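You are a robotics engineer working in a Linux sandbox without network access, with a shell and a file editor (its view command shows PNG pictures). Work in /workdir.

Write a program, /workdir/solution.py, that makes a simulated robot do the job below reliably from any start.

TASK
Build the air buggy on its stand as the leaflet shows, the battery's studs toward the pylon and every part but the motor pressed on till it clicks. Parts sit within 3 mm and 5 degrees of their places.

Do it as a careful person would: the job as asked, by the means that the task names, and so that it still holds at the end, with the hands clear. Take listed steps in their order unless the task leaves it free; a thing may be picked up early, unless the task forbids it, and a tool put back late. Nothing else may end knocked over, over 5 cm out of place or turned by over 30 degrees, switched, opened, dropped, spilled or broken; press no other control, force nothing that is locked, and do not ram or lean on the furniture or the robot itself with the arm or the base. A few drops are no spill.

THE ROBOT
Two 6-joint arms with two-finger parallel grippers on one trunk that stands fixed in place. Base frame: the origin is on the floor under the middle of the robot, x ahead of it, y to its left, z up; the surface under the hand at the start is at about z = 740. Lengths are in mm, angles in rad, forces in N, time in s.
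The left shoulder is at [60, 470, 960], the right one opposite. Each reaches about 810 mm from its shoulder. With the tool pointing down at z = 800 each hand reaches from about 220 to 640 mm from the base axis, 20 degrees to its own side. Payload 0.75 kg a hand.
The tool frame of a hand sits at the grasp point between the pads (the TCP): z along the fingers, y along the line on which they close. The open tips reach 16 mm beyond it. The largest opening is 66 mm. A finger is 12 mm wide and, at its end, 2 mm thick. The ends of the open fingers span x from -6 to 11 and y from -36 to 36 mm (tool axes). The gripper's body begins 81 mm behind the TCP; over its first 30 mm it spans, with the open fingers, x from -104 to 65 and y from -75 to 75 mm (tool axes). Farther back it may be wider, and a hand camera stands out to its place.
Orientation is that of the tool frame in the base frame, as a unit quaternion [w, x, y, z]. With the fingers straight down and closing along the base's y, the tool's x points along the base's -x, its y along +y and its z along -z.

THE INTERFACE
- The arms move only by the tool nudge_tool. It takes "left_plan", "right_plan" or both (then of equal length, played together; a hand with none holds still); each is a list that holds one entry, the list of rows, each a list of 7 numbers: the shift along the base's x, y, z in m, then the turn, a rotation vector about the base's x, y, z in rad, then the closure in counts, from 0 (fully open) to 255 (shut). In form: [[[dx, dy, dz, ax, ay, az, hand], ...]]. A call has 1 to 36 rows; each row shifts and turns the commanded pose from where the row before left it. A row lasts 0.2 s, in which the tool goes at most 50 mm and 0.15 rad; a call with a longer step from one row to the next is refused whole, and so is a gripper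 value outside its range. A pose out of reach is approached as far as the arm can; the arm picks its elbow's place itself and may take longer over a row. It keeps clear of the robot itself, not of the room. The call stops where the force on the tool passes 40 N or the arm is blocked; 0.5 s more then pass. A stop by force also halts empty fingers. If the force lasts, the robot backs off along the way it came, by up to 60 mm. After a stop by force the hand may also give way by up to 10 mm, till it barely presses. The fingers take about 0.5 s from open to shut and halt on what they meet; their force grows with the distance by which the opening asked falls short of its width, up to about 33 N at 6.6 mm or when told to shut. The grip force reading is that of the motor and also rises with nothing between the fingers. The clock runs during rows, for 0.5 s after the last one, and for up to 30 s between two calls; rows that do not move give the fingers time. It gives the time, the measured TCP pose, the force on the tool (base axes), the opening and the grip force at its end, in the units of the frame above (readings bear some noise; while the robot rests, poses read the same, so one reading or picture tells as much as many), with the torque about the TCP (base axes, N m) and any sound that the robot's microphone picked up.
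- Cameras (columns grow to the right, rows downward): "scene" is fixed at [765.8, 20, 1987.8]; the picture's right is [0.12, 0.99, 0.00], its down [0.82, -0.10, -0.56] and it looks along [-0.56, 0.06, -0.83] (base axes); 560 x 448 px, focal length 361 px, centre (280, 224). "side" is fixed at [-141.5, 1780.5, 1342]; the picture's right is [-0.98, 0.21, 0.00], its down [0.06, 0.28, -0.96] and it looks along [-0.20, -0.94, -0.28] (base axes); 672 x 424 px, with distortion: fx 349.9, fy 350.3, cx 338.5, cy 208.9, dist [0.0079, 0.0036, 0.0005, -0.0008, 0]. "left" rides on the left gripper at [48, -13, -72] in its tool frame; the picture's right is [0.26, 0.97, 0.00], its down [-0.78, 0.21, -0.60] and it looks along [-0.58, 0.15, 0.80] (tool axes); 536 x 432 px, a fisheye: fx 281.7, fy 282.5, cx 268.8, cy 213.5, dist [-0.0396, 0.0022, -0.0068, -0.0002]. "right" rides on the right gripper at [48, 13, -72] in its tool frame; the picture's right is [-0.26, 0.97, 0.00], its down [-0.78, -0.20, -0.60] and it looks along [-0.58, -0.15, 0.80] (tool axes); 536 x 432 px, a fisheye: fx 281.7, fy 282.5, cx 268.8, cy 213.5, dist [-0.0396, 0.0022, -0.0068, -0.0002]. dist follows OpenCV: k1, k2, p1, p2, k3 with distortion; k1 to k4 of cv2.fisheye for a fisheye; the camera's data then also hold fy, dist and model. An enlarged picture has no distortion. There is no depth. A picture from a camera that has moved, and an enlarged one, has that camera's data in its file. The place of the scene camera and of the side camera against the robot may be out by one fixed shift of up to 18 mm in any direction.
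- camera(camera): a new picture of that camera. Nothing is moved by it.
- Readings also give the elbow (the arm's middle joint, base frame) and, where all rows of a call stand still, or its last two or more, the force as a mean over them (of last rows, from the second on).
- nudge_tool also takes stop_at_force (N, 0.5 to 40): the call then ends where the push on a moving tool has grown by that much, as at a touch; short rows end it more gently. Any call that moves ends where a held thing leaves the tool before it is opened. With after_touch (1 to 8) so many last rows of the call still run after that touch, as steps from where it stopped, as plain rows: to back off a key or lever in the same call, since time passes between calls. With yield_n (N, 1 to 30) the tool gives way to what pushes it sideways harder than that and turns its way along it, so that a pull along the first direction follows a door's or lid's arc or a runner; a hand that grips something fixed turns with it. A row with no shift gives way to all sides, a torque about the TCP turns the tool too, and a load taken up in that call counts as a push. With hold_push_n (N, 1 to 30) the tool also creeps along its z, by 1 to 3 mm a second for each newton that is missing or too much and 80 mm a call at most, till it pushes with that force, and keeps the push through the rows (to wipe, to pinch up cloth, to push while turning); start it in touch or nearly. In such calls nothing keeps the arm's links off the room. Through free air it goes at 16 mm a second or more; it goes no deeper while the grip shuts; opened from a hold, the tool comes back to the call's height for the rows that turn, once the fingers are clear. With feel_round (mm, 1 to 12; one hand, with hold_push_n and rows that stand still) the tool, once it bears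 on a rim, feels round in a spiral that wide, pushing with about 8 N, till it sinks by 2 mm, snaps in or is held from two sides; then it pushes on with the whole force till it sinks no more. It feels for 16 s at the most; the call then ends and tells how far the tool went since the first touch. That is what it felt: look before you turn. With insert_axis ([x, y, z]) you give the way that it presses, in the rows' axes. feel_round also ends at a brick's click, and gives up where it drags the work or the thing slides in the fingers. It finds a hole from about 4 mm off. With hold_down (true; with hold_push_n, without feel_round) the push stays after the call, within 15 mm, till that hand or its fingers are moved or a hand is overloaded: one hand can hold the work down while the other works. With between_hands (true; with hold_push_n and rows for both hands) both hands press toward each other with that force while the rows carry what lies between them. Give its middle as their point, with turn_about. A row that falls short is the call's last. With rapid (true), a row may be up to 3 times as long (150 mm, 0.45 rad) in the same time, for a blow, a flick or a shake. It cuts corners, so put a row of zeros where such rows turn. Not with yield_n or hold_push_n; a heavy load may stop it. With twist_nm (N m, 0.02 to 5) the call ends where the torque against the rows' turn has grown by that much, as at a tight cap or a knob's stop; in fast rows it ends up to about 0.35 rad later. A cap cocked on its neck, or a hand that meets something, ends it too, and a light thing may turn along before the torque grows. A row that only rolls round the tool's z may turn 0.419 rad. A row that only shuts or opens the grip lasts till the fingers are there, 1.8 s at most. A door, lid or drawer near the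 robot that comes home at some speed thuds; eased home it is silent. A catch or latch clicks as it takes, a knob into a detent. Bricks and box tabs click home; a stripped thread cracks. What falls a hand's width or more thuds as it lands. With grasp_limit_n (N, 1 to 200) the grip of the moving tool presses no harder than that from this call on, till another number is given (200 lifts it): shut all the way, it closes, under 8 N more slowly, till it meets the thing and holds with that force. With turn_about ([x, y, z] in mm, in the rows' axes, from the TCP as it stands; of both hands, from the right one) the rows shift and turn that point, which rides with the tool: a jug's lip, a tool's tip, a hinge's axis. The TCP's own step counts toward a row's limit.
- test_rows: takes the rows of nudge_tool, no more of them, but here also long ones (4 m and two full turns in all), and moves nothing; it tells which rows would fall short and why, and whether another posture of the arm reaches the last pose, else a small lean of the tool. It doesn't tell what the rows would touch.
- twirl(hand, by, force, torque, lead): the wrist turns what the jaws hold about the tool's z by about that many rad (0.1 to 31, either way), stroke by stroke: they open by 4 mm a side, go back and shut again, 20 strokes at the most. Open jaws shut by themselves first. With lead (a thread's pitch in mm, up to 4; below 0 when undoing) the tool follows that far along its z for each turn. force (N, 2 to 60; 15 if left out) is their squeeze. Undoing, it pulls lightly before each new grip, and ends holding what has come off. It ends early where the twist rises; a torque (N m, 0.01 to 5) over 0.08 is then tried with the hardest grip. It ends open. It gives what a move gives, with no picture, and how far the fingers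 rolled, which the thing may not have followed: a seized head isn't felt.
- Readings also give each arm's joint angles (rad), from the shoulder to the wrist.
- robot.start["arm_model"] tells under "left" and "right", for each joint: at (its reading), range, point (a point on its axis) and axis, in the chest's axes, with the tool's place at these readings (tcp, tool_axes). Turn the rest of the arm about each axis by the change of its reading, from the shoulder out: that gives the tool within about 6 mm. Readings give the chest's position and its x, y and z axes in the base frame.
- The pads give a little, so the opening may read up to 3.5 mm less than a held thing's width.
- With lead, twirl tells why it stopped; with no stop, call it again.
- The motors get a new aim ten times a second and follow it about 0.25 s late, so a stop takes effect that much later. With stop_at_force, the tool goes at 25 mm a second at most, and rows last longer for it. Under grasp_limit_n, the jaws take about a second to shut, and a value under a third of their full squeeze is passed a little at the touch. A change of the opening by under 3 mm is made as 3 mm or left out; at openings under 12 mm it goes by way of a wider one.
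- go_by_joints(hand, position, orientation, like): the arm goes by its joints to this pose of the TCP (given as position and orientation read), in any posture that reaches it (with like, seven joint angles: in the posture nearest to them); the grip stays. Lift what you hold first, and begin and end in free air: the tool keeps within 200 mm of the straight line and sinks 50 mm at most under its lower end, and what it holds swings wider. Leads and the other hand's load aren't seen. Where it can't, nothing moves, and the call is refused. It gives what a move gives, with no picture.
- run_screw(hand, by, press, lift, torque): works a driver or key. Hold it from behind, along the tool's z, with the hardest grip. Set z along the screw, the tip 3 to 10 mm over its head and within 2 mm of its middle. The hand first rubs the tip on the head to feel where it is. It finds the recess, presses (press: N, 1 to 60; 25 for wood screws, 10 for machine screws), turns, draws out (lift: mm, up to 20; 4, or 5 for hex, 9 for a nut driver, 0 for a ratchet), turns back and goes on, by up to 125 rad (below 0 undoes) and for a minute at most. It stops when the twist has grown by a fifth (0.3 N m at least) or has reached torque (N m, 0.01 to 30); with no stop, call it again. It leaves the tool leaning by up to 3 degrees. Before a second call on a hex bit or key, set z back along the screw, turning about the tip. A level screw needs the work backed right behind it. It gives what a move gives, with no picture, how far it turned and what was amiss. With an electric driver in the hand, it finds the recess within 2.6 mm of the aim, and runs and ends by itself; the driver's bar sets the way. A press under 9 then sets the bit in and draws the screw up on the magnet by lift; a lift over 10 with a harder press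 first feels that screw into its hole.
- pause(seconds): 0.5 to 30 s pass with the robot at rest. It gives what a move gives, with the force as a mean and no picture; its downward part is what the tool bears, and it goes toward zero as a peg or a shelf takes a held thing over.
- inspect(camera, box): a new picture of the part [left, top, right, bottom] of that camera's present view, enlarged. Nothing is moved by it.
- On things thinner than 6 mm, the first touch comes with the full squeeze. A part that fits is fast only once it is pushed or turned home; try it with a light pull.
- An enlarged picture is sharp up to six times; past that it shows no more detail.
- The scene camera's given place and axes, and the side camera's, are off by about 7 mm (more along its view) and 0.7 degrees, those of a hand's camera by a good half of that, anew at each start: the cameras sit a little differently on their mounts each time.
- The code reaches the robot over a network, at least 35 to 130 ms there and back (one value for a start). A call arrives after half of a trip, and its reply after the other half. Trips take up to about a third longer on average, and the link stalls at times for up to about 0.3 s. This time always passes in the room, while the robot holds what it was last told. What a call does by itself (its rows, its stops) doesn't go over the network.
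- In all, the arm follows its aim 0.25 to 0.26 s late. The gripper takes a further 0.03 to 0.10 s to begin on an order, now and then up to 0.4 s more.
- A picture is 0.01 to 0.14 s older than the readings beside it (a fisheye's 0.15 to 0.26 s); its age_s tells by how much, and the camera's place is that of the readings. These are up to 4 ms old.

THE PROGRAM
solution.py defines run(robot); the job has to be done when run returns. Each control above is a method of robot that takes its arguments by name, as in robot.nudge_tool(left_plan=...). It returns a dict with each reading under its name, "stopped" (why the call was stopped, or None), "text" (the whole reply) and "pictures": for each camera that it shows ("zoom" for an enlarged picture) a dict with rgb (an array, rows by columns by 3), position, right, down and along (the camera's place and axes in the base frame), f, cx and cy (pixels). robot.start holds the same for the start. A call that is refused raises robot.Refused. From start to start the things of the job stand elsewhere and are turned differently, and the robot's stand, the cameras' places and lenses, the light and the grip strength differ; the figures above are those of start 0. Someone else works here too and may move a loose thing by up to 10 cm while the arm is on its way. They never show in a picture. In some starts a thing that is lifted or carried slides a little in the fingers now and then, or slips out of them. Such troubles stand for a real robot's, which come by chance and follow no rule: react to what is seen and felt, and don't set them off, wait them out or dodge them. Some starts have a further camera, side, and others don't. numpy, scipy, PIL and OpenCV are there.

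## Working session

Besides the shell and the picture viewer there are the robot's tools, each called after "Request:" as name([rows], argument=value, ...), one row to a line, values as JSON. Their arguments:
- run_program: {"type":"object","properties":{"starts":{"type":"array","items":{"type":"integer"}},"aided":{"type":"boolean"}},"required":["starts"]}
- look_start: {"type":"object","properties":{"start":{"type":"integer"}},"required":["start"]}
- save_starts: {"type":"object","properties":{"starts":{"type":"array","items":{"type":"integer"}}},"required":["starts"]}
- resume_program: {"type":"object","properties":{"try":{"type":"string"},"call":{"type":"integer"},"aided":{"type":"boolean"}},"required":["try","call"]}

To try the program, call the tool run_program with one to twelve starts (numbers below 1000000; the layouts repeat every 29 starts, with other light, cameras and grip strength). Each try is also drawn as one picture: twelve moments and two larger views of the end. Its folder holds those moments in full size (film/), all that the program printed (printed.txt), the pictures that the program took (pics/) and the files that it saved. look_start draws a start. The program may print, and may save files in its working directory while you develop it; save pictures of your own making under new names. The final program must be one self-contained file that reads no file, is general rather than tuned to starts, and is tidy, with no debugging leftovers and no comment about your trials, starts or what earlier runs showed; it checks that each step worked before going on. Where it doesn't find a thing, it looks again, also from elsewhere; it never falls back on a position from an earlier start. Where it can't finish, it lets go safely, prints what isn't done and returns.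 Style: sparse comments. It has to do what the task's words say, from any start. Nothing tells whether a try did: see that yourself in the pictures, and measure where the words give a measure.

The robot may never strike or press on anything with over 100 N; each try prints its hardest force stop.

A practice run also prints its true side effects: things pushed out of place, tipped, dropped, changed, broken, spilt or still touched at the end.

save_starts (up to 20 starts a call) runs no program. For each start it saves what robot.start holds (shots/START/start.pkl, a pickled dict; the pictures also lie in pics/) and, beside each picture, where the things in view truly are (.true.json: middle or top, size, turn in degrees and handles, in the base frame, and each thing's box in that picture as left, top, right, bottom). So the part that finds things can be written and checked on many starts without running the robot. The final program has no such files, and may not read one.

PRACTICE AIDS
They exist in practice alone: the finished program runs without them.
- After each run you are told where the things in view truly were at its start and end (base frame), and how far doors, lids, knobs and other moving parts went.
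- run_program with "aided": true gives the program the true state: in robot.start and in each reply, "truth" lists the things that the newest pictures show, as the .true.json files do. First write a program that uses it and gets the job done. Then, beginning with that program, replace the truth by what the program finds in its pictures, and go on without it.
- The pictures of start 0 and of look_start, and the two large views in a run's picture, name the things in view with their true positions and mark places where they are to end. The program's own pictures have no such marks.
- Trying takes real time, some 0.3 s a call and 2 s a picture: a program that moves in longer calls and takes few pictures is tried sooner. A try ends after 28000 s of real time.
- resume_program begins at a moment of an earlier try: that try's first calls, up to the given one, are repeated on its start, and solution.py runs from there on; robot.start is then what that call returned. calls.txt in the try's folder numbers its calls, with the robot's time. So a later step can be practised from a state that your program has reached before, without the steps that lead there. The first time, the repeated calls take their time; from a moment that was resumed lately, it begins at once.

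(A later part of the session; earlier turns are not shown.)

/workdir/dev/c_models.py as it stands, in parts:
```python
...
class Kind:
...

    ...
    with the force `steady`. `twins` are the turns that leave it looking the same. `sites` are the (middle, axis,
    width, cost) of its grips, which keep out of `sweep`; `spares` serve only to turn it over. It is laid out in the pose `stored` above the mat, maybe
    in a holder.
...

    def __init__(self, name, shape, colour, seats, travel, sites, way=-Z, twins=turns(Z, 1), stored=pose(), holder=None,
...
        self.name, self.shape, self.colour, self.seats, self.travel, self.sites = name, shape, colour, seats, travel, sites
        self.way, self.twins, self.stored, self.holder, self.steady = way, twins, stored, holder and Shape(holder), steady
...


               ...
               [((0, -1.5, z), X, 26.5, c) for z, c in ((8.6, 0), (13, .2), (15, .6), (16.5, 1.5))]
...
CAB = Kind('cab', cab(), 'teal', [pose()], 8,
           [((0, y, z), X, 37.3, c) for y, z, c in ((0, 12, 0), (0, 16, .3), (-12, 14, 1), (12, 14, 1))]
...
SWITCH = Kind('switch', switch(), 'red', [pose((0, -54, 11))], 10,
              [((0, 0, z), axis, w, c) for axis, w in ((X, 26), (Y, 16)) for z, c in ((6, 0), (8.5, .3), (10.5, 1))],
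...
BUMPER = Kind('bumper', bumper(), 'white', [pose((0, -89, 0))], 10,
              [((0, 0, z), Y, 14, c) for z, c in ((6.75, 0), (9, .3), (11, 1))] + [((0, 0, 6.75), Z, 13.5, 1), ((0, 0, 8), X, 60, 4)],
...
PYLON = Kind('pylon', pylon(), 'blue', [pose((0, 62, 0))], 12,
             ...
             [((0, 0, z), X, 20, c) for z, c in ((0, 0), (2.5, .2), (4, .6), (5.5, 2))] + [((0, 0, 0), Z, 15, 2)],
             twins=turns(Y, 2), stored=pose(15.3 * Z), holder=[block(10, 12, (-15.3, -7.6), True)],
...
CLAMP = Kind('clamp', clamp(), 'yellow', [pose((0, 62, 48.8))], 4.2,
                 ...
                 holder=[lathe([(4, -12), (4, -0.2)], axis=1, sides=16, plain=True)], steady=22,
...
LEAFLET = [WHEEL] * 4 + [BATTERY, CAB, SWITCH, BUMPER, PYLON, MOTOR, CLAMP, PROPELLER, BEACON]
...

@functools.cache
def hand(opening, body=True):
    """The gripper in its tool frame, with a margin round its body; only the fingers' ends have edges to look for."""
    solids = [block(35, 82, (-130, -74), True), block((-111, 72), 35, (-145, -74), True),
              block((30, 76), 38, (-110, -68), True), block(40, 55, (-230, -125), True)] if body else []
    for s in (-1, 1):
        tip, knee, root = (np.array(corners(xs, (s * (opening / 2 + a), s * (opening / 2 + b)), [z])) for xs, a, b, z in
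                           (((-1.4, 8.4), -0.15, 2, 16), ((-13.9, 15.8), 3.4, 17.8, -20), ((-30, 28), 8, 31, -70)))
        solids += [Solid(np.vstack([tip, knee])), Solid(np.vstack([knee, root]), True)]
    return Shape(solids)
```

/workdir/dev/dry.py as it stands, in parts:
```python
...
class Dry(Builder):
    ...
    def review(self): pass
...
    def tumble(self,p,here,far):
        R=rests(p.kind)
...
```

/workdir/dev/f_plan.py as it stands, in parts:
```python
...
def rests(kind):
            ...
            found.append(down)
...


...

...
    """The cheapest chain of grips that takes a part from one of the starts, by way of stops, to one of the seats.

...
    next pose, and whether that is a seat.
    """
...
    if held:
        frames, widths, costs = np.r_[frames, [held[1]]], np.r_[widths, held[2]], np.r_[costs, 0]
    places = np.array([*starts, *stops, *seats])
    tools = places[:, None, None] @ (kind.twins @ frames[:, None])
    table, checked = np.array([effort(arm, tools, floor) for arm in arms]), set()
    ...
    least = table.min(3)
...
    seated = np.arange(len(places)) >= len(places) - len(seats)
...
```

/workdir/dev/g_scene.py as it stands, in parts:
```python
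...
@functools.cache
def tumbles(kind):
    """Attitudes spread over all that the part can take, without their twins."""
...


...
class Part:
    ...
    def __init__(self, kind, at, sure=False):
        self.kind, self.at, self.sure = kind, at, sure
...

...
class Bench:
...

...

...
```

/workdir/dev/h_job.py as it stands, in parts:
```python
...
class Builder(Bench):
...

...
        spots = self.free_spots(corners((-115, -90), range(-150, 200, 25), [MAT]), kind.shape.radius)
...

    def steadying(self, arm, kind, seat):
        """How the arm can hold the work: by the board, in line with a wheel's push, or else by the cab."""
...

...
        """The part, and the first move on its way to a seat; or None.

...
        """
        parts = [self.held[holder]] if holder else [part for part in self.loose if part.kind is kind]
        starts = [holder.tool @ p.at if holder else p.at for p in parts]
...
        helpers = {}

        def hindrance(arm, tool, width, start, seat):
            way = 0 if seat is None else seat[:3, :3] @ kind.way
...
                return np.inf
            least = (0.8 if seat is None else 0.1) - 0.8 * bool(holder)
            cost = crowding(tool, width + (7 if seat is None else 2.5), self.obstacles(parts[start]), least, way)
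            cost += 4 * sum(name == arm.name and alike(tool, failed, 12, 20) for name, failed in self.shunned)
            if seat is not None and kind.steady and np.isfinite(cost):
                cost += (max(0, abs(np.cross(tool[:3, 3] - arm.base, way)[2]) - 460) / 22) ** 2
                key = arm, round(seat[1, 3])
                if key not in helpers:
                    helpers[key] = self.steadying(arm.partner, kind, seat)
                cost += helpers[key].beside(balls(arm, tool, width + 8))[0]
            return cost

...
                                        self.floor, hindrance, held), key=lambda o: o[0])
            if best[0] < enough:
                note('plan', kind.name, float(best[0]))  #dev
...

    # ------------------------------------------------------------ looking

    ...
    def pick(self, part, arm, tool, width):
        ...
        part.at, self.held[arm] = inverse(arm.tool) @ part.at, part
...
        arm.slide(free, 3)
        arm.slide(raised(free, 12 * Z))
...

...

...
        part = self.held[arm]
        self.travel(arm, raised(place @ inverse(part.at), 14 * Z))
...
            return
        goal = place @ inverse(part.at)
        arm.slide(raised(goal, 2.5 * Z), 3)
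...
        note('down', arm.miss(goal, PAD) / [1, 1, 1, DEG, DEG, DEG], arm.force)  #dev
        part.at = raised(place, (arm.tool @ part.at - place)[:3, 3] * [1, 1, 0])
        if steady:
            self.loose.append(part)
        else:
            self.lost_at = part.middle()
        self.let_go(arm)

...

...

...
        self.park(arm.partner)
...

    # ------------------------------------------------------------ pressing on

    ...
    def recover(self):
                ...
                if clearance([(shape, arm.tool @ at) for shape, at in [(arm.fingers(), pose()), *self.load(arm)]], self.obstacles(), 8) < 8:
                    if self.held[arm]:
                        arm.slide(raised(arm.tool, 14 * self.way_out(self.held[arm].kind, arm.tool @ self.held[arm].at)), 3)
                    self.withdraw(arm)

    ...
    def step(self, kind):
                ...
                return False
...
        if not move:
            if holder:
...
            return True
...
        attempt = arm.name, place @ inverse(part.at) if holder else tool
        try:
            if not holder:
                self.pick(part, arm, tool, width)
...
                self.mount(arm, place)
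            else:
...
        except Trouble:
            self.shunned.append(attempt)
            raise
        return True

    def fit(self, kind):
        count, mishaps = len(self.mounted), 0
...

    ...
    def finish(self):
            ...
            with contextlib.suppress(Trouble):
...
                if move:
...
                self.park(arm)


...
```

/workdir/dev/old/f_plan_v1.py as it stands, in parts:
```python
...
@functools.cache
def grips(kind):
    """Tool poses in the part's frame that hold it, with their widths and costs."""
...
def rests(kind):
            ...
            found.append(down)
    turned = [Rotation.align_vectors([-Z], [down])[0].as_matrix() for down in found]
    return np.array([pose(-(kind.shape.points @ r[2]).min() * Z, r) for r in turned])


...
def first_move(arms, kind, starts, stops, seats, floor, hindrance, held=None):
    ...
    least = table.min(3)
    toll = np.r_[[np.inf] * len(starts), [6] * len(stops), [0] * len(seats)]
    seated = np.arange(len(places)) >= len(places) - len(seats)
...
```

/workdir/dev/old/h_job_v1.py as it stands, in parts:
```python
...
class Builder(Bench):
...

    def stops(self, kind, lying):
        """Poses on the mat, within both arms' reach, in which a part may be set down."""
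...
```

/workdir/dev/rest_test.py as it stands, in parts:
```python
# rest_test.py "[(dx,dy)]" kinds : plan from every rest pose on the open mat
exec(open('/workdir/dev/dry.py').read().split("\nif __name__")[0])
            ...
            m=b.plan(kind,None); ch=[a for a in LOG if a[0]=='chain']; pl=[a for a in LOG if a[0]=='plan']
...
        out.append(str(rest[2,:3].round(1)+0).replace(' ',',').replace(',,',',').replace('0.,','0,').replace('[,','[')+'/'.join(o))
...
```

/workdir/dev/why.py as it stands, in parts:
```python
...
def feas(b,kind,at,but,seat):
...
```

```bash
cd /workdir
./ed <<'E'
sub('c_models.py',('''width, cost) of its grips, which keep out of `sweep`. It is laid out''','''width, cost) of its grips, which keep out of `sweep`; `spares` serve only to turn it over. It is laid out'''),
("steady=0, sweep=()):","steady=0, sweep=(), spares=()):"),
("        self.bulk = Shape([*shape.solids, *sweep]) if sweep else shape\n","        self.bulk, self.spares = Shape([*shape.solids, *sweep]) if sweep else shape, spares\n"),
("               + [((0, -1.5, 8.6), Z, 17.2, 1)])","               + [((0, -1.5, 8.6), Z, 17.2, 1)],\n               spares=[((x, 0, 8.2), Y, 48, 2) for x in (-6.3, 6.3)] + [((0, y, z), X, 26.5, 1) for y in (-12, 10) for z in (5, 11)])"),
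("           + [((0, 0, 14), Y, 59, 3)])","           + [((0, 0, 14), Y, 59, 3)], spares=[((0, y, 6), X, 37.3, 1) for y in (-20, 20)])"),
("              twins=turns(Z, 2), stored=pose(11.3 * Z), holder=[tube(7, 11.3, x) for x in (-7, 7)])","              twins=turns(Z, 2), stored=pose(11.3 * Z), holder=[tube(7, 11.3, x) for x in (-7, 7)], spares=[((0, 3.5, 4), X, 26, 1)])"),
("              twins=turns(Z, 2), steady=22)","              twins=turns(Z, 2), steady=22, spares=[((0, 3, z), X, 60, 4) for z in (3.5, 10)] + [((0, 0, 3), Y, 14, 1)])"),
("holder=[block(10, 12, (-15.3, -7.6), True)])","holder=[block(10, 12, (-15.3, -7.6), True)],\n             spares=[((7, 0, z), Y, 25.2, 2) for z in (-3, 3)] + [((0, y, 2), X, 20, 1) for y in (-7, 7)])"),
("                 sweep=[lathe([(28.5, 4), (28.5, 10)], axis=1, plain=True)])","                 sweep=[lathe([(28.5, 4), (28.5, 10)], axis=1, plain=True)], spares=[((0, 7, 11.2), Z, 34.5, 4), ((0, 3, 0), X, 12, 3)])"))
between('f_plan.py','@functools.cache\ndef grips','@functools.cache\ndef rests','''@functools.cache
def grips(kind, every):
    """Tool poses in the part's frame that hold it, with their widths and costs: the usual ones, or every one."""
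    found = []
    for site in [*kind.sites, *(kind.spares if every else ())]:
        middle, axis, width, cost = site
        first, body = kind.way if abs(kind.way @ axis) < 0.5 else Y, kind.bulk if any(site is s for s in kind.sites) else kind.shape
        for angle, y in itertools.product(range(0, 360, 10), (axis, -axis)):
            z = turn(axis * angle * DEG) @ first
            grip = pose(middle, np.c_[np.cross(y, z), y, z]) @ pose(-PAD)
            fingers = [(hand(min(width + extra, OPEN)), grip) for extra in (1.5, 8)]
            if (every or min(middle[2] - kind.shape.middle[2], z[2]) < 0.3) and clearance(fingers, [(body, pose())], 1) > 0.1:
                found.append((grip, width, cost))
    return [np.array(column) for column in zip(*found)]


def grounded(kind, rotations):
    """The poses in which the part, turned so, touches the floor with its middle above the origin."""
    return np.array([pose(-np.r_[r[:2] @ kind.shape.middle, (kind.shape.points @ r[2]).min()], r) for r in rotations])


def uprightness(kind, at):
    return (kind.twins[:, :3, :3] @ at[2, :3] @ kind.stored[2, :3]).max()


''')
sub('f_plan.py',('''    turned = [Rotation.align_vectors([-Z], [down])[0].as_matrix() for down in found]
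    return np.array([pose(-(kind.shape.points @ r[2]).min() * Z, r) for r in turned])
''','''    return grounded(kind, [Rotation.align_vectors([-Z], [down])[0].as_matrix() for down in found])
'''))
between('f_plan.py','def first_move(','    tools = places','''def first_move(arms, kind, choice, starts, stops, seats, tolls, floor, hindrance, held):
    """The cheapest chain of grips that takes a part from one of the starts, by way of stops, to one of the seats.

    choice are the grips; tolls are the seats' own costs; hindrance(arm, tool, width, start, seat) is the cost of what
    lies round a hand; held is the (arm, grip, width, cost of seating with it) that has the part already, if any.
    Returns the chain's cost and its first move: the start, the arm, the tool's pose and opening there, the part's
    next pose, and whether that is a seat.
    """
    frames, widths, costs = choice
    if held:
        frames, widths, costs = np.r_[frames, [held[1]]], np.r_[widths, held[2]], np.r_[costs, 0]
    places = np.array([*starts, *stops, *seats])
''')
sub('f_plan.py',("[6] * len(stops), [0] * len(seats)]","[6] * len(stops), tolls]"))
sub('g_scene.py',("self.width, self.slid, self.seen, self.unseen = 0, np.zeros(3), False, 0","self.slid, self.seen, self.unseen = np.zeros(3), False, 0"))
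sub('h_job.py',("        part.width, part.slid, part.seen, part.unseen = arm.width, np.zeros(3), False, 0\n","        part.slid, part.seen, part.unseen = np.zeros(3), False, 0\n"))
between('h_job.py','    def stops(','    def steadying(','''    def clearings(self, kind):
        """A few free spots on the mat, those within both arms' reach first."""
        spots = self.free_spots(corners((-115, -90), range(-150, 200, 25), [MAT]), kind.shape.radius)
        return sorted(spots, key=lambda s: max(size(s - arm.base) for arm in self.arms))[:5:2]

''')
between('h_job.py','    def plan(','    # ------------------------------------------------------------ looking','''    def plan(self, kind, holder, onward=True):
        """The part, and the first move on its way to a seat; or None.

        Where no chain of grips leads there, or none is asked for, the part is to be let go as nearly upright as can be.
        """
        parts = [self.held[holder]] if holder else [part for part in self.loose if part.kind is kind]
        starts = [holder.tool @ p.at if holder else p.at for p in parts]
        held = holder and (holder, inverse(parts[0].at), holder.width + 1, (max(0, size(parts[0].slid) - 4) / 1.2) ** 2)
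        helpers = {}

        def hindrance(arm, tool, width, start, seat):
            way = 0 if seat is None else seat[:3, :3] @ kind.way
            if seat is not None and min(abs(width - site[2]) for site in kind.sites) > 2:
                return np.inf
            least = (0.8 if seat is None else 0.1) - 0.8 * bool(holder)
            cost = crowding(tool, width + (7 if seat is None else 2.5), self.obstacles(parts[start]), least, way)
            cost += 4 * sum(name == arm.name and alike(tool, failed, 12, 20) for name, failed in self.shunned)
            if seat is not None and kind.steady and np.isfinite(cost):
                cost += (max(0, abs(np.cross(tool[:3, 3] - arm.base, way)[2]) - 460) / 22) ** 2
                key = arm, round(seat[1, 3])
                if key not in helpers:
                    helpers[key] = self.steadying(arm.partner, kind, seat)
                cost += helpers[key].beside(balls(arm, tool, width + 8))[0]
            return cost

        seats, spots, best = [self.chassis @ seat for seat in self.seats(kind)], self.clearings(kind), (np.inf, None)
        stable = [r for r in rests(kind) if np.abs(kind.twins[:, :3, :3] @ r[2, :3]).max() > 0.95
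                  and (kind not in (SWITCH, BEACON) or abs(r[2, 2]) < 0.5)]
        for lying, enough in (([], 11), ([r for r in stable if uprightness(kind, r) > 0.95], 30), (stable, np.inf)) if onward else ():
            stops = [raised(yaw @ rest, spot) for spot in spots for rest in lying for yaw in YAWS[::2]]
            best = min(best, first_move(self.arms, kind, grips(kind, lying is stable), starts, stops, seats, np.zeros(len(seats)),
                                        self.floor, hindrance, held), key=lambda o: o[0])
            if best[0] < enough:
                note('plan', kind.name, float(best[0]))  #dev
                return parts[best[1][0]], *best[1][1:5], 'seat' if best[1][5] else 'rest'
        leaning = grounded(kind, tumbles(kind)[:700, :3, :3])
        tolls = np.tile([20 * np.arccos(min(uprightness(kind, at), 1)) for at in leaning], len(spots[:2]))
        _, move = first_move(self.arms, kind, grips(kind, True), starts, [], [raised(at, spot) for spot in spots[:2] for at in leaning], tolls,
                             self.floor, lambda *hold: hindrance(*hold[:4], None), held)
        return move and (parts[move[0]], *move[1:5], 'fall')

''')
between('h_job.py','    def set_down(','    # ------------------------------------------------------------ pressing on','''    def set_down(self, arm, place, steady):
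        """Sets the held part on the mat. One that may fall over, or that wasn't recognised, has to be found afresh."""
        part = self.held[arm]
        self.travel(arm, raised(place @ inverse(part.at), 14 * Z))
        if steady and not self.see_held(arm):
            return
        goal = place @ inverse(part.at)
        arm.slide(raised(goal, 2.5 * Z), 3)
        arm.settle(raised(goal, -0.8 * steady * Z), across=2, along=0.5, tries=4)
        note('down', arm.miss(goal, PAD) / [1, 1, 1, DEG, DEG, DEG], arm.force)  #dev
        part.at = raised(place, (arm.tool @ part.at - place)[:3, 3] * [1, 1, 0])
        if steady:
            self.loose.append(part)
        else:
            self.lost_at = part.middle()
        self.let_go(arm)

    def drag(self, part):
        """Draws a part that no grip can get at into the open, with the shut fingertips on top of it."""
        shape, others = part.kind.shape, self.things(part)
        grid = part.middle() + corners(*[np.arange(-24, 25, 4)] * 2, np.arange(30, -30, -0.5))
        inside = (shape.distance(carry(inverse(part.at), grid)) < 0).reshape(169, -1)
        tops = grid.reshape(169, -1, 3)[np.arange(169), inside.argmax(1)][inside.any(1)]
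        tops = [top for top in tops if top[2] > np.median(tops[:, 2]) - 1]
        tops = sorted(tops, key=lambda top: size(top - part.middle()) / 3 - min(self.room_at(top, part), 10))[:4]

        def openness(step):
            rooms = [clearance([(shape, raised(part.at, s * step + Z))], others, 25) for s in (0.2, 0.5, 1)]
            there = part.middle() + step
            return rooms[2] + 10 * min(0.5, *rooms) - min(size(there - arm.base) for arm in self.arms) / 30 - abs(self.level(there) - self.level(tops[0]))

        step = max((40 * yaw[:3, 0] for yaw in YAWS), key=openness)
        options = [(*Bearing(arm, tops, np.arange(len(tops)) / 2, self.floor, self.obstacles(part)).beside(
            balls(arm.partner, arm.partner.home, OPEN)), arm) for arm in self.arms]
        _, tool, arm = min(options, key=lambda o: o[0])
        note('drag', part.kind.name, step, tool is not None and tool[:3, 3] - part.middle())  #dev
        self.park(arm.partner)
        self.steady(arm, tool, 4)
        for _ in range(16):
            left = step[:2] - (arm.tool - tool)[:2, 3]
            if size(left) < 5:
                break
            arm.bear(5 * np.r_[unit(left), -0.9], TIP, tool)
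            note('dragging', (arm.tool - tool)[:3, 3], arm.force)  #dev
        self.loose.remove(part)
        self.lost_at = part.middle() + step
        self.lift_off(arm)

''')
sub('g_scene.py',('''    def room_at(self, point):
        return min(shape.distance(carry(inverse(at), [point]))[0] for shape, at in self.things())''','''    def room_at(self, point, but=None):
        return min(shape.distance(carry(inverse(at), [point]))[0] for shape, at in self.things(but))'''))
between('h_job.py','        move = None if holder and','    def fit(self','''        move = self.plan(kind, holder, not holder or self.held[holder].unseen < 2)
        if not move:
            if holder:
                raise Trouble(f'there is no way to put the {kind.name} down')
            self.drag(next(part for part in self.loose if part.kind is kind))
            return True
        part, arm, tool, width, place, end = move
        note('do', arm.name[0] + ('P' if not holder else end[0].upper()) + str(round(np.arccos(-(place @ inverse(part.at) if holder else tool)[2, 2]) / DEG)))  #dev
        attempt = arm.name, place @ inverse(part.at) if holder else tool
        try:
            if not holder:
                self.pick(part, arm, tool, width)
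            elif end == 'seat':
                self.mount(arm, place)
            else:
                self.set_down(arm, place, end == 'rest')
        except Trouble:
            self.shunned.append(attempt)
            raise
        return True

''')
sub('h_job.py',('''                if self.held[arm]:
                    self.put_aside(arm)
''','''                move = self.held[arm] and self.plan(self.held[arm].kind, arm, False)
                if move:
                    self.set_down(arm, move[4], False)
'''))
between('dry.py','    def put_aside','    def tumble','''    def set_down(self,arm,place,steady):
        p=self.held[arm]; Builder.set_down(self,arm,place,steady)
        if not steady:
            R=[r@t for r in rests(p.kind) for t in p.kind.twins]; r=max(R,key=lambda r:r[2,:3]@place[2,:3])
            p.at=raised(spin(Z*rng.uniform(0,7))@r,np.r_[place[:2,3],self.floor]); self.loose.append(p); note('DROP','settles',p.at[2,:3].round(1))
    def drag(self,p):
        Builder.drag(self,p); note('do','DRAG'); p.at=raised(p.at,self.lost_at-p.middle()); self.loose.append(p)
''')
sub('rest_test.py',("o.append(f'{len(ch[-1][1])}:{pl[-1][2]:.0f}' if m else 'X')","o.append('X' if not m else f'{len(ch[-1][1])}:{pl[-1][2]:.0f}' if pl else f'fall{np.arccos(uprightness(kind,m[4]))/DEG:.0f}')"))
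sub('why.py',("grips(kind)","grips(kind,True)"))
E
cd dev; timeout 560 python rest_test.py "[(0,0)]" > /tmp/r1.txt 2>&1 & cd /workdir/dev; timeout 560 python rest_test.py "[(50,-150)]" > /tmp/r2.txt 2>&1; wait; cat /tmp/r1.txt /tmp/r2.txt | tr -s ',' | cut -c1-330
```

```text
1885 lines
(0, 0) wheel 17s [-1.,0,0.]2:12/2:13 [1.,0,0.]1:8/1:7 [0,0.1,1.,]1:3/1:3
(0, 0) battery 7s [0,0,1.]1:2/1:1 [0,0,-1.]2:14/3:19 [-1.,0,0.]2:13/3:20 [1.,0,0.]3:22/3:20 [0,1.,0.]2:10/1:4 [0,-1.,0.]1:4/2:10
(0, 0) cab 5s [0,0,1.]1:0/1:1 [-1.,0,0.]X/X [1.,0,0.]3:22/3:21 [0,0.6,-0.8]2:9/2:9 [0.5,0.4,-0.8]2:10/2:11 [-0.5,0.4,-0.8]2:9/3:17 [0,-1.,0.]1:2/1:3 [0,-1.,-0.3]1:3/2:8 [0,1.,0.]2:8/1:3
(0, 0) switch 14s [0,1.,0.]1:4/2:10 [0,0.8,-0.6]2:10/2:11 [0,0,-1.]3:20/fall111 [-0.4,0,-0.9]2:12/2:14 [0.3,0.3,-0.9]2:13/2:13 [-0.3,0.3,-0.9]2:15/fall106 [1.,0,0.]2:8/2:8 [0,0,1.]1:0/1:0
(0, 0) bumper 8s [0,0,1.]1:1/1:1 [0,0,-1.]3:20/3:17 [0,-1.,0.]2:13/2:15 [1.,0,0.]2:8/1:3
(0, 0) pylon 2s [-1.,0,0.1]2:9/1:4 [0,-1.,0.2]1:1/1:1 [0,0,-1.]3:18/3:16 [0,0,1.]1:0/1:0
(0, 0) motor 9s [0,0,1.]1:3/1:2 [0.9,0,0.5]2:11/2:11 [-0.9,0,0.5]2:10/2:13 [-1.,0,-0.1]3:19/3:19 [0,1.,0.]1:6/1:6 [0,-1.,0.]1:5/2:11
(0, 0) clamp 5s [0,0,-1.]2:15/3:22 [0,1.,0.]1:3/2:9 [0,0,1.]1:1/1:0 [-1.,0,0.]3:20/3:20
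(0, 0) propeller 4s [0,-1.,0.]X/X [0,1.,0.]1:3/1:2 [0.1,-0.8,0.6]X/X
(0, 0) beacon 26s [0.8,0.6,0,]1:6/2:13 [0,0,-1.]fall100/fall94 [0,0,1.]1:1/1:0
(50, -150) wheel 50s [-1.,0,0.]2:14/2:12 [1.,0,0.]1:5/1:5 [0,0.1,1.,]1:5/1:4
(50, -150) battery 6s [0,0,1.]1:1/1:1 [0,0,-1.]2:14/3:17 [-1.,0,0.]3:19/2:12 [1.,0,0.]3:19/3:18 [0,1.,0.]2:8/3:14 [0,-1.,0.]1:3/2:9
(50, -150) cab 5s [0,0,1.]1:0/1:0 [-1.,0,0.]X/X [1.,0,0.]3:20/3:19 [0,0.6,-0.8]3:14/3:15 [0.5,0.4,-0.8]3:14/3:15 [-0.5,0.4,-0.8]3:14/3:16 [0,-1.,0.]1:1/2:8 [0,-1.,-0.3]1:2/2:8 [0,1.,0.]2:7/3:13
(50, -150) switch 8s [0,1.,0.]1:3/2:9 [0,0.8,-0.6]2:10/2:10 [0,0,-1.]3:17/2:10 [-0.4,0,-0.9]2:10/2:9 [0.3,0.3,-0.9]2:11/2:11 [-0.3,0.3,-0.9]2:13/2:13 [1.,0,0.]1:6/1:3 [0,0,1.]1:0/1:0
(50, -150) bumper 5s [0,0,1.]1:1/1:1 [0,0,-1.]3:20/2:11 [0,-1.,0.]2:13/2:13 [1.,0,0.]1:10/1:4
(50, -150) pylon 1s [-1.,0,0.1]1:2/1:1 [0,-1.,0.2]1:1/2:7 [0,0,-1.]2:10/2:8 [0,0,1.]1:0/1:0
(50, -150) motor 9s [0,0,1.]1:3/1:6 [0.9,0,0.5]2:14/2:13 [-0.9,0,0.5]2:12/2:12 [-1.,0,-0.1]3:21/2:14 [0,1.,0.]2:11/2:11 [0,-1.,0.]1:5/2:12
(50, -150) clamp 5s [0,0,-1.]2:14/3:22 [0,1.,0.]1:3/2:9 [0,0,1.]1:1/1:1 [-1.,0,0.]3:20/2:11
(50, -150) propeller 5s [0,-1.,0.]X/X [0,1.,0.]2:8/1:5 [0.1,-0.8,0.6]X/X
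(50, -150) beacon 9s [0.8,0.6,0,]1:6/1:5 [0,0,-1.]fall94/fall94 [0,0,1.]1:1/1:1
```

```bash
cd /workdir; ls; wc -l dev/*.py
```

```text
dev
ed
lg
mont.py
odd.py
pics
raw.py
runs
sheet.py
shots
show.py
solution.py
start0
stats.py
tab.py
   222 dev/a_geom.py
   168 dev/b_vision.py
    12 dev/build.py
   162 dev/c_models.py
    42 dev/d_kin.py
    32 dev/dims.py
    73 dev/dry.py
   182 dev/e_arm.py
   243 dev/f_plan.py
   363 dev/g_scene.py
   440 dev/h_job.py
    26 dev/lib.py
    32 dev/look.py
    26 dev/offline.py
    10 dev/plot.py
    15 dev/rest_test.py
     8 dev/sub.py
    14 dev/tr.py
    21 dev/why.py
    63 dev/z_debug.py
  2154 total
```

```bash
cd /workdir/dev; cat f_plan.py
```

```text
# ---------------------------------------------------------------- choosing poses and ways

ATTITUDES = np.array([spin(lean * DEG * (turn(Z * way * DEG) @ X)) @ spin(Z * roll * DEG) @ spin(Y * np.pi)
                      for lean in (0, 15, 30, 40, 48, 55, 62) for way in range(0, 360, 20 if lean else 360) for roll in range(0, 360, 20)])
YAWS = turns(Z, 24)
PLATFORM = 215, 875


def raised(poses, step):
    out = np.array(poses)
    out[..., :3, 3] += step
    return out


def strain(arm, tools):
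    """How awkward the tool poses are for the arm; infinite where it cannot work."""
    q = arm.joints(tools)
    cost = (((1.05 - q[..., 2]).clip(0) / 0.25) ** 2 + ((0.8 - q[..., 4]).clip(0) / 0.3) ** 2 + 0.3 * q[..., 3] ** 2
            + 0.03 * q[..., 5] ** 2 + 2 * (1 + tools[..., 2, 2]) ** 2)
    fine = ((q > LOWEST + 0.15) & (q < HIGHEST - 0.15)).all(-1) & (q[..., 4] > 0.3) & (np.abs(q[..., 3]) < 2.4)
    return np.where(fine, cost, np.inf)


def effort(arm, tools, floor):
    """The strain of working at the tool poses, with room to lift the hand, its body clear of floor and platform."""
    body = np.vstack([s.points for s in hand(50).solids[:4]])
    cost = np.full(tools.shape[:-2], np.inf)
    down = tools[..., 2, 2] < 0.1
    cost[down] = strain(arm, tools[down])
    fine = np.isfinite(cost)
    x, z = (tools[fine][:, i, :3] @ body.T + tools[fine][:, i, 3:] for i in (0, 2))
    free = (z > np.where(x < PLATFORM[0], PLATFORM[1], floor + 1)).all(1)
    cost[fine] = np.where(free, np.maximum(cost[fine], strain(arm, raised(tools[fine], 28 * Z))), np.inf)
    return cost


@functools.cache
def grips(kind, every):
    """Tool poses in the part's frame that hold it, with their widths and costs: the usual ones, or every one."""
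    found = []
    for site in [*kind.sites, *(kind.spares if every else ())]:
        middle, axis, width, cost = site
        first, body = kind.way if abs(kind.way @ axis) < 0.5 else Y, kind.bulk if any(site is s for s in kind.sites) else kind.shape
        for angle, y in itertools.product(range(0, 360, 10), (axis, -axis)):
            z = turn(axis * angle * DEG) @ first
            grip = pose(middle, np.c_[np.cross(y, z), y, z]) @ pose(-PAD)
            fingers = [(hand(min(width + extra, OPEN)), grip) for extra in (1.5, 8)]
            if (every or min(middle[2] - kind.shape.middle[2], z[2]) < 0.3) and clearance(fingers, [(body, pose())], 1) > 0.1:
                found.append((grip, width, cost))
    return [np.array(column) for column in zip(*found)]


def grounded(kind, rotations):
    """The poses in which the part, turned so, touches the floor with its middle above the origin."""
    return np.array([pose(-np.r_[r[:2] @ kind.shape.middle, (kind.shape.points @ r[2]).min()], r) for r in rotations])


def uprightness(kind, at):
    return (kind.twins[:, :3, :3] @ at[2, :3] @ kind.stored[2, :3]).max()


@functools.cache
def rests(kind):
    """The poses above the mat in which the part can lie, most stable first, without their twins."""
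    solids = kind.shape.solids
    hull = ConvexHull(kind.shape.points - np.average([s.middle for s in solids], 0, [s.volume for s in solids]))
    found = []
    for k in np.argsort(-hull.equations[:, 3]):
        down, corner = hull.equations[k, :3], hull.points[hull.simplices[k]]
        if (np.linalg.solve(corner.T, down) > -1e-3).all() and all((kind.twins[:, :3, :3] @ down @ d).max() < 0.96 for d in found):
            found.append(down)
    return grounded(kind, [Rotation.align_vectors([-Z], [down])[0].as_matrix() for down in found])


def smooth(a, b, pace):
    """Joint angles from a to b, starting and ending gently."""
    length = max(size((b - a)[:3] * [550, 550, 350]) / pace, np.abs(b - a)[3:].sum() / 0.11)
    share = np.linspace(0, 1, int(1.3 * length) + 3)[1:, None]
    return a + (b - a) * (share - 0.6 * np.sin(2 * np.pi * share) / (2 * np.pi))


def balls(arm, tools, width):
    """Centres and radii of balls that cover the hand and the forearm at the tool poses."""
    fingers = [(x, s * (width / 2 + y), z, r) for s in (-1, 1) for x, y, z, r in ((3, 3, 6, 10), (1, 10, -17, 18), (0, 18, -52, 31))]
    body = [(0, y, -103, 36) for y in (-52, -26, 0, 26, 52)] + [(-76, 0, -110, 42), (-42, 0, -110, 40), (46, 0, -94, 36), (0, 0, -150, 48)]
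    fixed = np.array(fingers + body)
    centres = tools[..., None, :3, 3] + fixed[:, :3] @ np.swapaxes(tools[..., :3, :3], -1, -2)
    waist, lift = np.moveaxis(joints_for(arm.base, tools)[..., :2], -1, 0)
    out, up = UPPER[0] * np.cos(lift) + UPPER[2] * np.sin(lift), UPPER[2] * np.cos(lift) - UPPER[0] * np.sin(lift)
    elbow, wrist = arm.base + np.stack([out * np.cos(waist), out * np.sin(waist), up], -1), tools[..., :3, 3] - HAND * tools[..., :3, 2]
    return np.concatenate([centres, np.linspace(wrist, elbow, 6, axis=-2)], -2), np.r_[fixed[:, 3], [46] * 6]


def apart(first, second):
    return (size(first[0][..., None, :] - second[0]) - first[1][:, None] - second[1]).min((-1, -2))


class Blocked(Trouble):
    pass


def detour(arm, start, end, clear, floor):
    """Joint postures that lead from start to end, found by growing random clear ways from both; or None."""
    random, trees = np.random.default_rng(0), ([[start]], [[end]])
    for k in range(400):
        mine, theirs = trees[k % 2], trees[1 - k % 2]
        path = mine[random.integers(len(mine))]
        q = path[-1] + random.uniform(0.3, 1.5) * random.normal([0, -0.06, 0, 0, 0, 0], [0.1, 0.08, 0.1, 0.15, 0.15, 0.3])
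        if np.isfinite(effort(arm, arm.pose_at(q)[None], floor)[0]) and clear(path[-1], q):
            mine.append([*path, q])
            nearest = min(theirs, key=lambda p: size(p[-1] - q))
            if clear(q, nearest[-1]):
                return [*path, q, *nearest[::-1]][::1 - 2 * (k % 2)]
    return None


def route(arm, goal, load, obstacles, other, floor):
    """The lowest clear way through the joints to the goal. The load is a list of (shape, pose in the tool frame)."""
    def bodies(q):
        tool = arm.pose_at(q)
        return [(shape, tool @ at) for shape, at in [(arm.fingers(), pose()), *load]]

    def room(q):
        return min(clearance(bodies(q), obstacles, 20), apart(balls(arm, arm.pose_at(q), arm.width), other))

    def lowest(q):
        return min(carry(at, shape.points)[:, 2].min() for shape, at in bodies(q))

    def lifted(q, height):
        for _ in range(3):
            q = q - np.eye(6)[1] * max(0, height - lowest(q)) / size(arm.pose_at(q)[:2, 3] - arm.base[:2])
        return q

    def clear(a, b):
        return size(a - b) < 1e-4 or all(room(q) >= min(14, *(m + 200 * size(q - e) for m, e in zip(margins, (start, end))))
                                         for q in smooth(a, b, 12))

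    start, end = arm.q, arm.joints(goal)
    if np.isnan(end).any() or room(end) < -12:
        raise Blocked(f'the {arm.name} arm cannot get there')
    margins = [min(0.8 * r, r) - 1 for r in (room(start), room(end))]
    for swing, rise in itertools.product((0, 0.12, 0.25), (0, 15, 30, 45, 60, 80, 110, 150)):
        height, aside = min(lowest(start), lowest(end)) + rise, np.eye(6)[0] * swing * -SIDE[arm.name]
        posts = [start, *(lifted(q, height) for q in (start, start + aside, end + aside, end)), end]
        if all(clear(a, b) for a, b in zip(posts[1:], posts[2:-1])) and clear(*posts[:2]) and clear(*posts[-2:]):
            break
    else:
        posts = detour(arm, start, end, clear, floor)
        note('detour', arm.name, posts and len(posts), margins)  #dev
    if not posts:
        raise Blocked(f'the {arm.name} arm finds no free way')
    return np.vstack([smooth(a, b, 30) for a, b in zip(posts, posts[1:]) if size(a - b) > 1e-4] + [[end]])


def retreat(tool, way=0):
    return unit(Z - tool[:3, 2] - way)


def crowding(tool, opening, obstacles, least, way=0):
    room = min(clearance([(hand(min(opening, OPEN)), raised(tool, back * retreat(tool, way)))], obstacles, 5 + back / 5) - back / 5
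               for back in (0, 12))
    return np.inf if room < least else ((5 - room) / 2.5) ** 2


class Bearing:
    """The poses in which an arm can bear down with its shut fingers on one of the spots, and their costs."""

    def __init__(self, arm, spots, costs, floor, obstacles):
        tips = (TIP + corners(4.9, 2, [0])) @ np.swapaxes(ATTITUDES[:, :3, :3], 1, 2)
        reach = np.c_[tips[..., :2].mean(1), tips[..., 2].min(1)]
        tools = np.concatenate([raised(ATTITUDES, spot - reach) for spot in spots])
        cost = 0.4 * effort(arm, tools, floor) + np.repeat(costs, len(ATTITUDES))
        order = np.argsort(cost)[:np.isfinite(cost).sum()]
        self.arm, self.tools, self.cost, self.obstacles, self.extra = arm, tools[order], cost[order], obstacles, {}
        self.centres, self.radii = balls(arm, self.tools, 0)

    def crowded(self, k):
        if k not in self.extra:
            self.extra[k] = crowding(raised(self.tools[k], 5 * Z), 0, self.obstacles, 3.6)
        return self.extra[k]

    def beside(self, other):
        """The cost and the tool pose of the best of them that keeps clear of the other arm's balls."""
        best = np.inf, None
        for first in range(0, len(self.cost), 150):
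            if self.cost[first] > best[0] - 0.3:
                break
            room = apart((self.centres[first:first + 150], self.radii), other)
            cost = self.cost[first:first + 150] + np.where(room < 6, np.inf, ((36 - room).clip(0) / 16) ** 2)
            for k in np.argsort(cost):
                if cost[k] < best[0] and cost[k] + self.crowded(first + k) < best[0]:
                    best = cost[k] + self.crowded(first + k), self.tools[first + k]
        return best


def first_move(arms, kind, choice, starts, stops, seats, tolls, floor, hindrance, held):
    """The cheapest chain of grips that takes a part from one of the starts, by way of stops, to one of the seats.

    choice are the grips; tolls are the seats' own costs; hindrance(arm, tool, width, start, seat) is the cost of what
    lies round a hand; held is the (arm, grip, width, cost of seating with it) that has the part already, if any.
    Returns the chain's cost and its first move: the start, the arm, the tool's pose and opening there, the part's
    next pose, and whether that is a seat.
    """
    frames, widths, costs = choice
    if held:
        frames, widths, costs = np.r_[frames, [held[1]]], np.r_[widths, held[2]], np.r_[costs, 0]
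    places = np.array([*starts, *stops, *seats])
    tools = places[:, None, None] @ (kind.twins @ frames[:, None])
    table, checked = np.array([effort(arm, tools, floor) for arm in arms]), set()
    if held:
        table[:, len(places) - len(seats):, -1] += held[3]
        table[:, 0] = np.inf
        table[arms.index(held[0]), 0, -1, 0] = 0
        checked.add((arms.index(held[0]), 0, len(frames) - 1, 0))
    least = table.min(3)
    toll = np.r_[[np.inf] * len(starts), [6] * len(stops), tolls]
    seated = np.arange(len(places)) >= len(places) - len(seats)
    while True:
        value = np.where(seated, 0, np.inf)
        for _ in range(4 if len(stops) else 1):
            onward = least + (value + toll)[:, None]
            total = least + (costs + onward.min(1))[:, None]
            value = np.where(seated, 0, total.min((0, 2)))
        start = here = value[:len(starts)].argmin()
        if not np.isfinite(value[start]):
            return np.inf, None
        moves, known = [], len(checked)
        while not seated[here] and len(moves) < 4:
            a, g = np.unravel_index(total[:, here].argmin(), total[:, here].shape)
            there = onward[a, :, g].argmin()
            ends = [(a, p, g, table[a, p, g].argmin()) for p in (here, there)]
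            moves.append((start, arms[a], tools[ends[0][1:]], widths[g], places[there] @ kind.twins[ends[1][3]], seated[there]))
            for end in set(ends) - checked:
                p = end[1]
                checked.add(end)
                table[end] += hindrance(arms[a], tools[end[1:]], widths[g], p if p < len(starts) else start, places[p] if seated[p] else None)
                least[a, p, g] = table[a, p, g].min()
            here = there
        if len(checked) == known:
            note('chain', [(m[1].name, np.round(np.arccos(-m[2][2, 2]) / DEG), m[3], m[4][:3, 3].round()) for m in moves], known)  #dev
            return value[start], moves[0]
```

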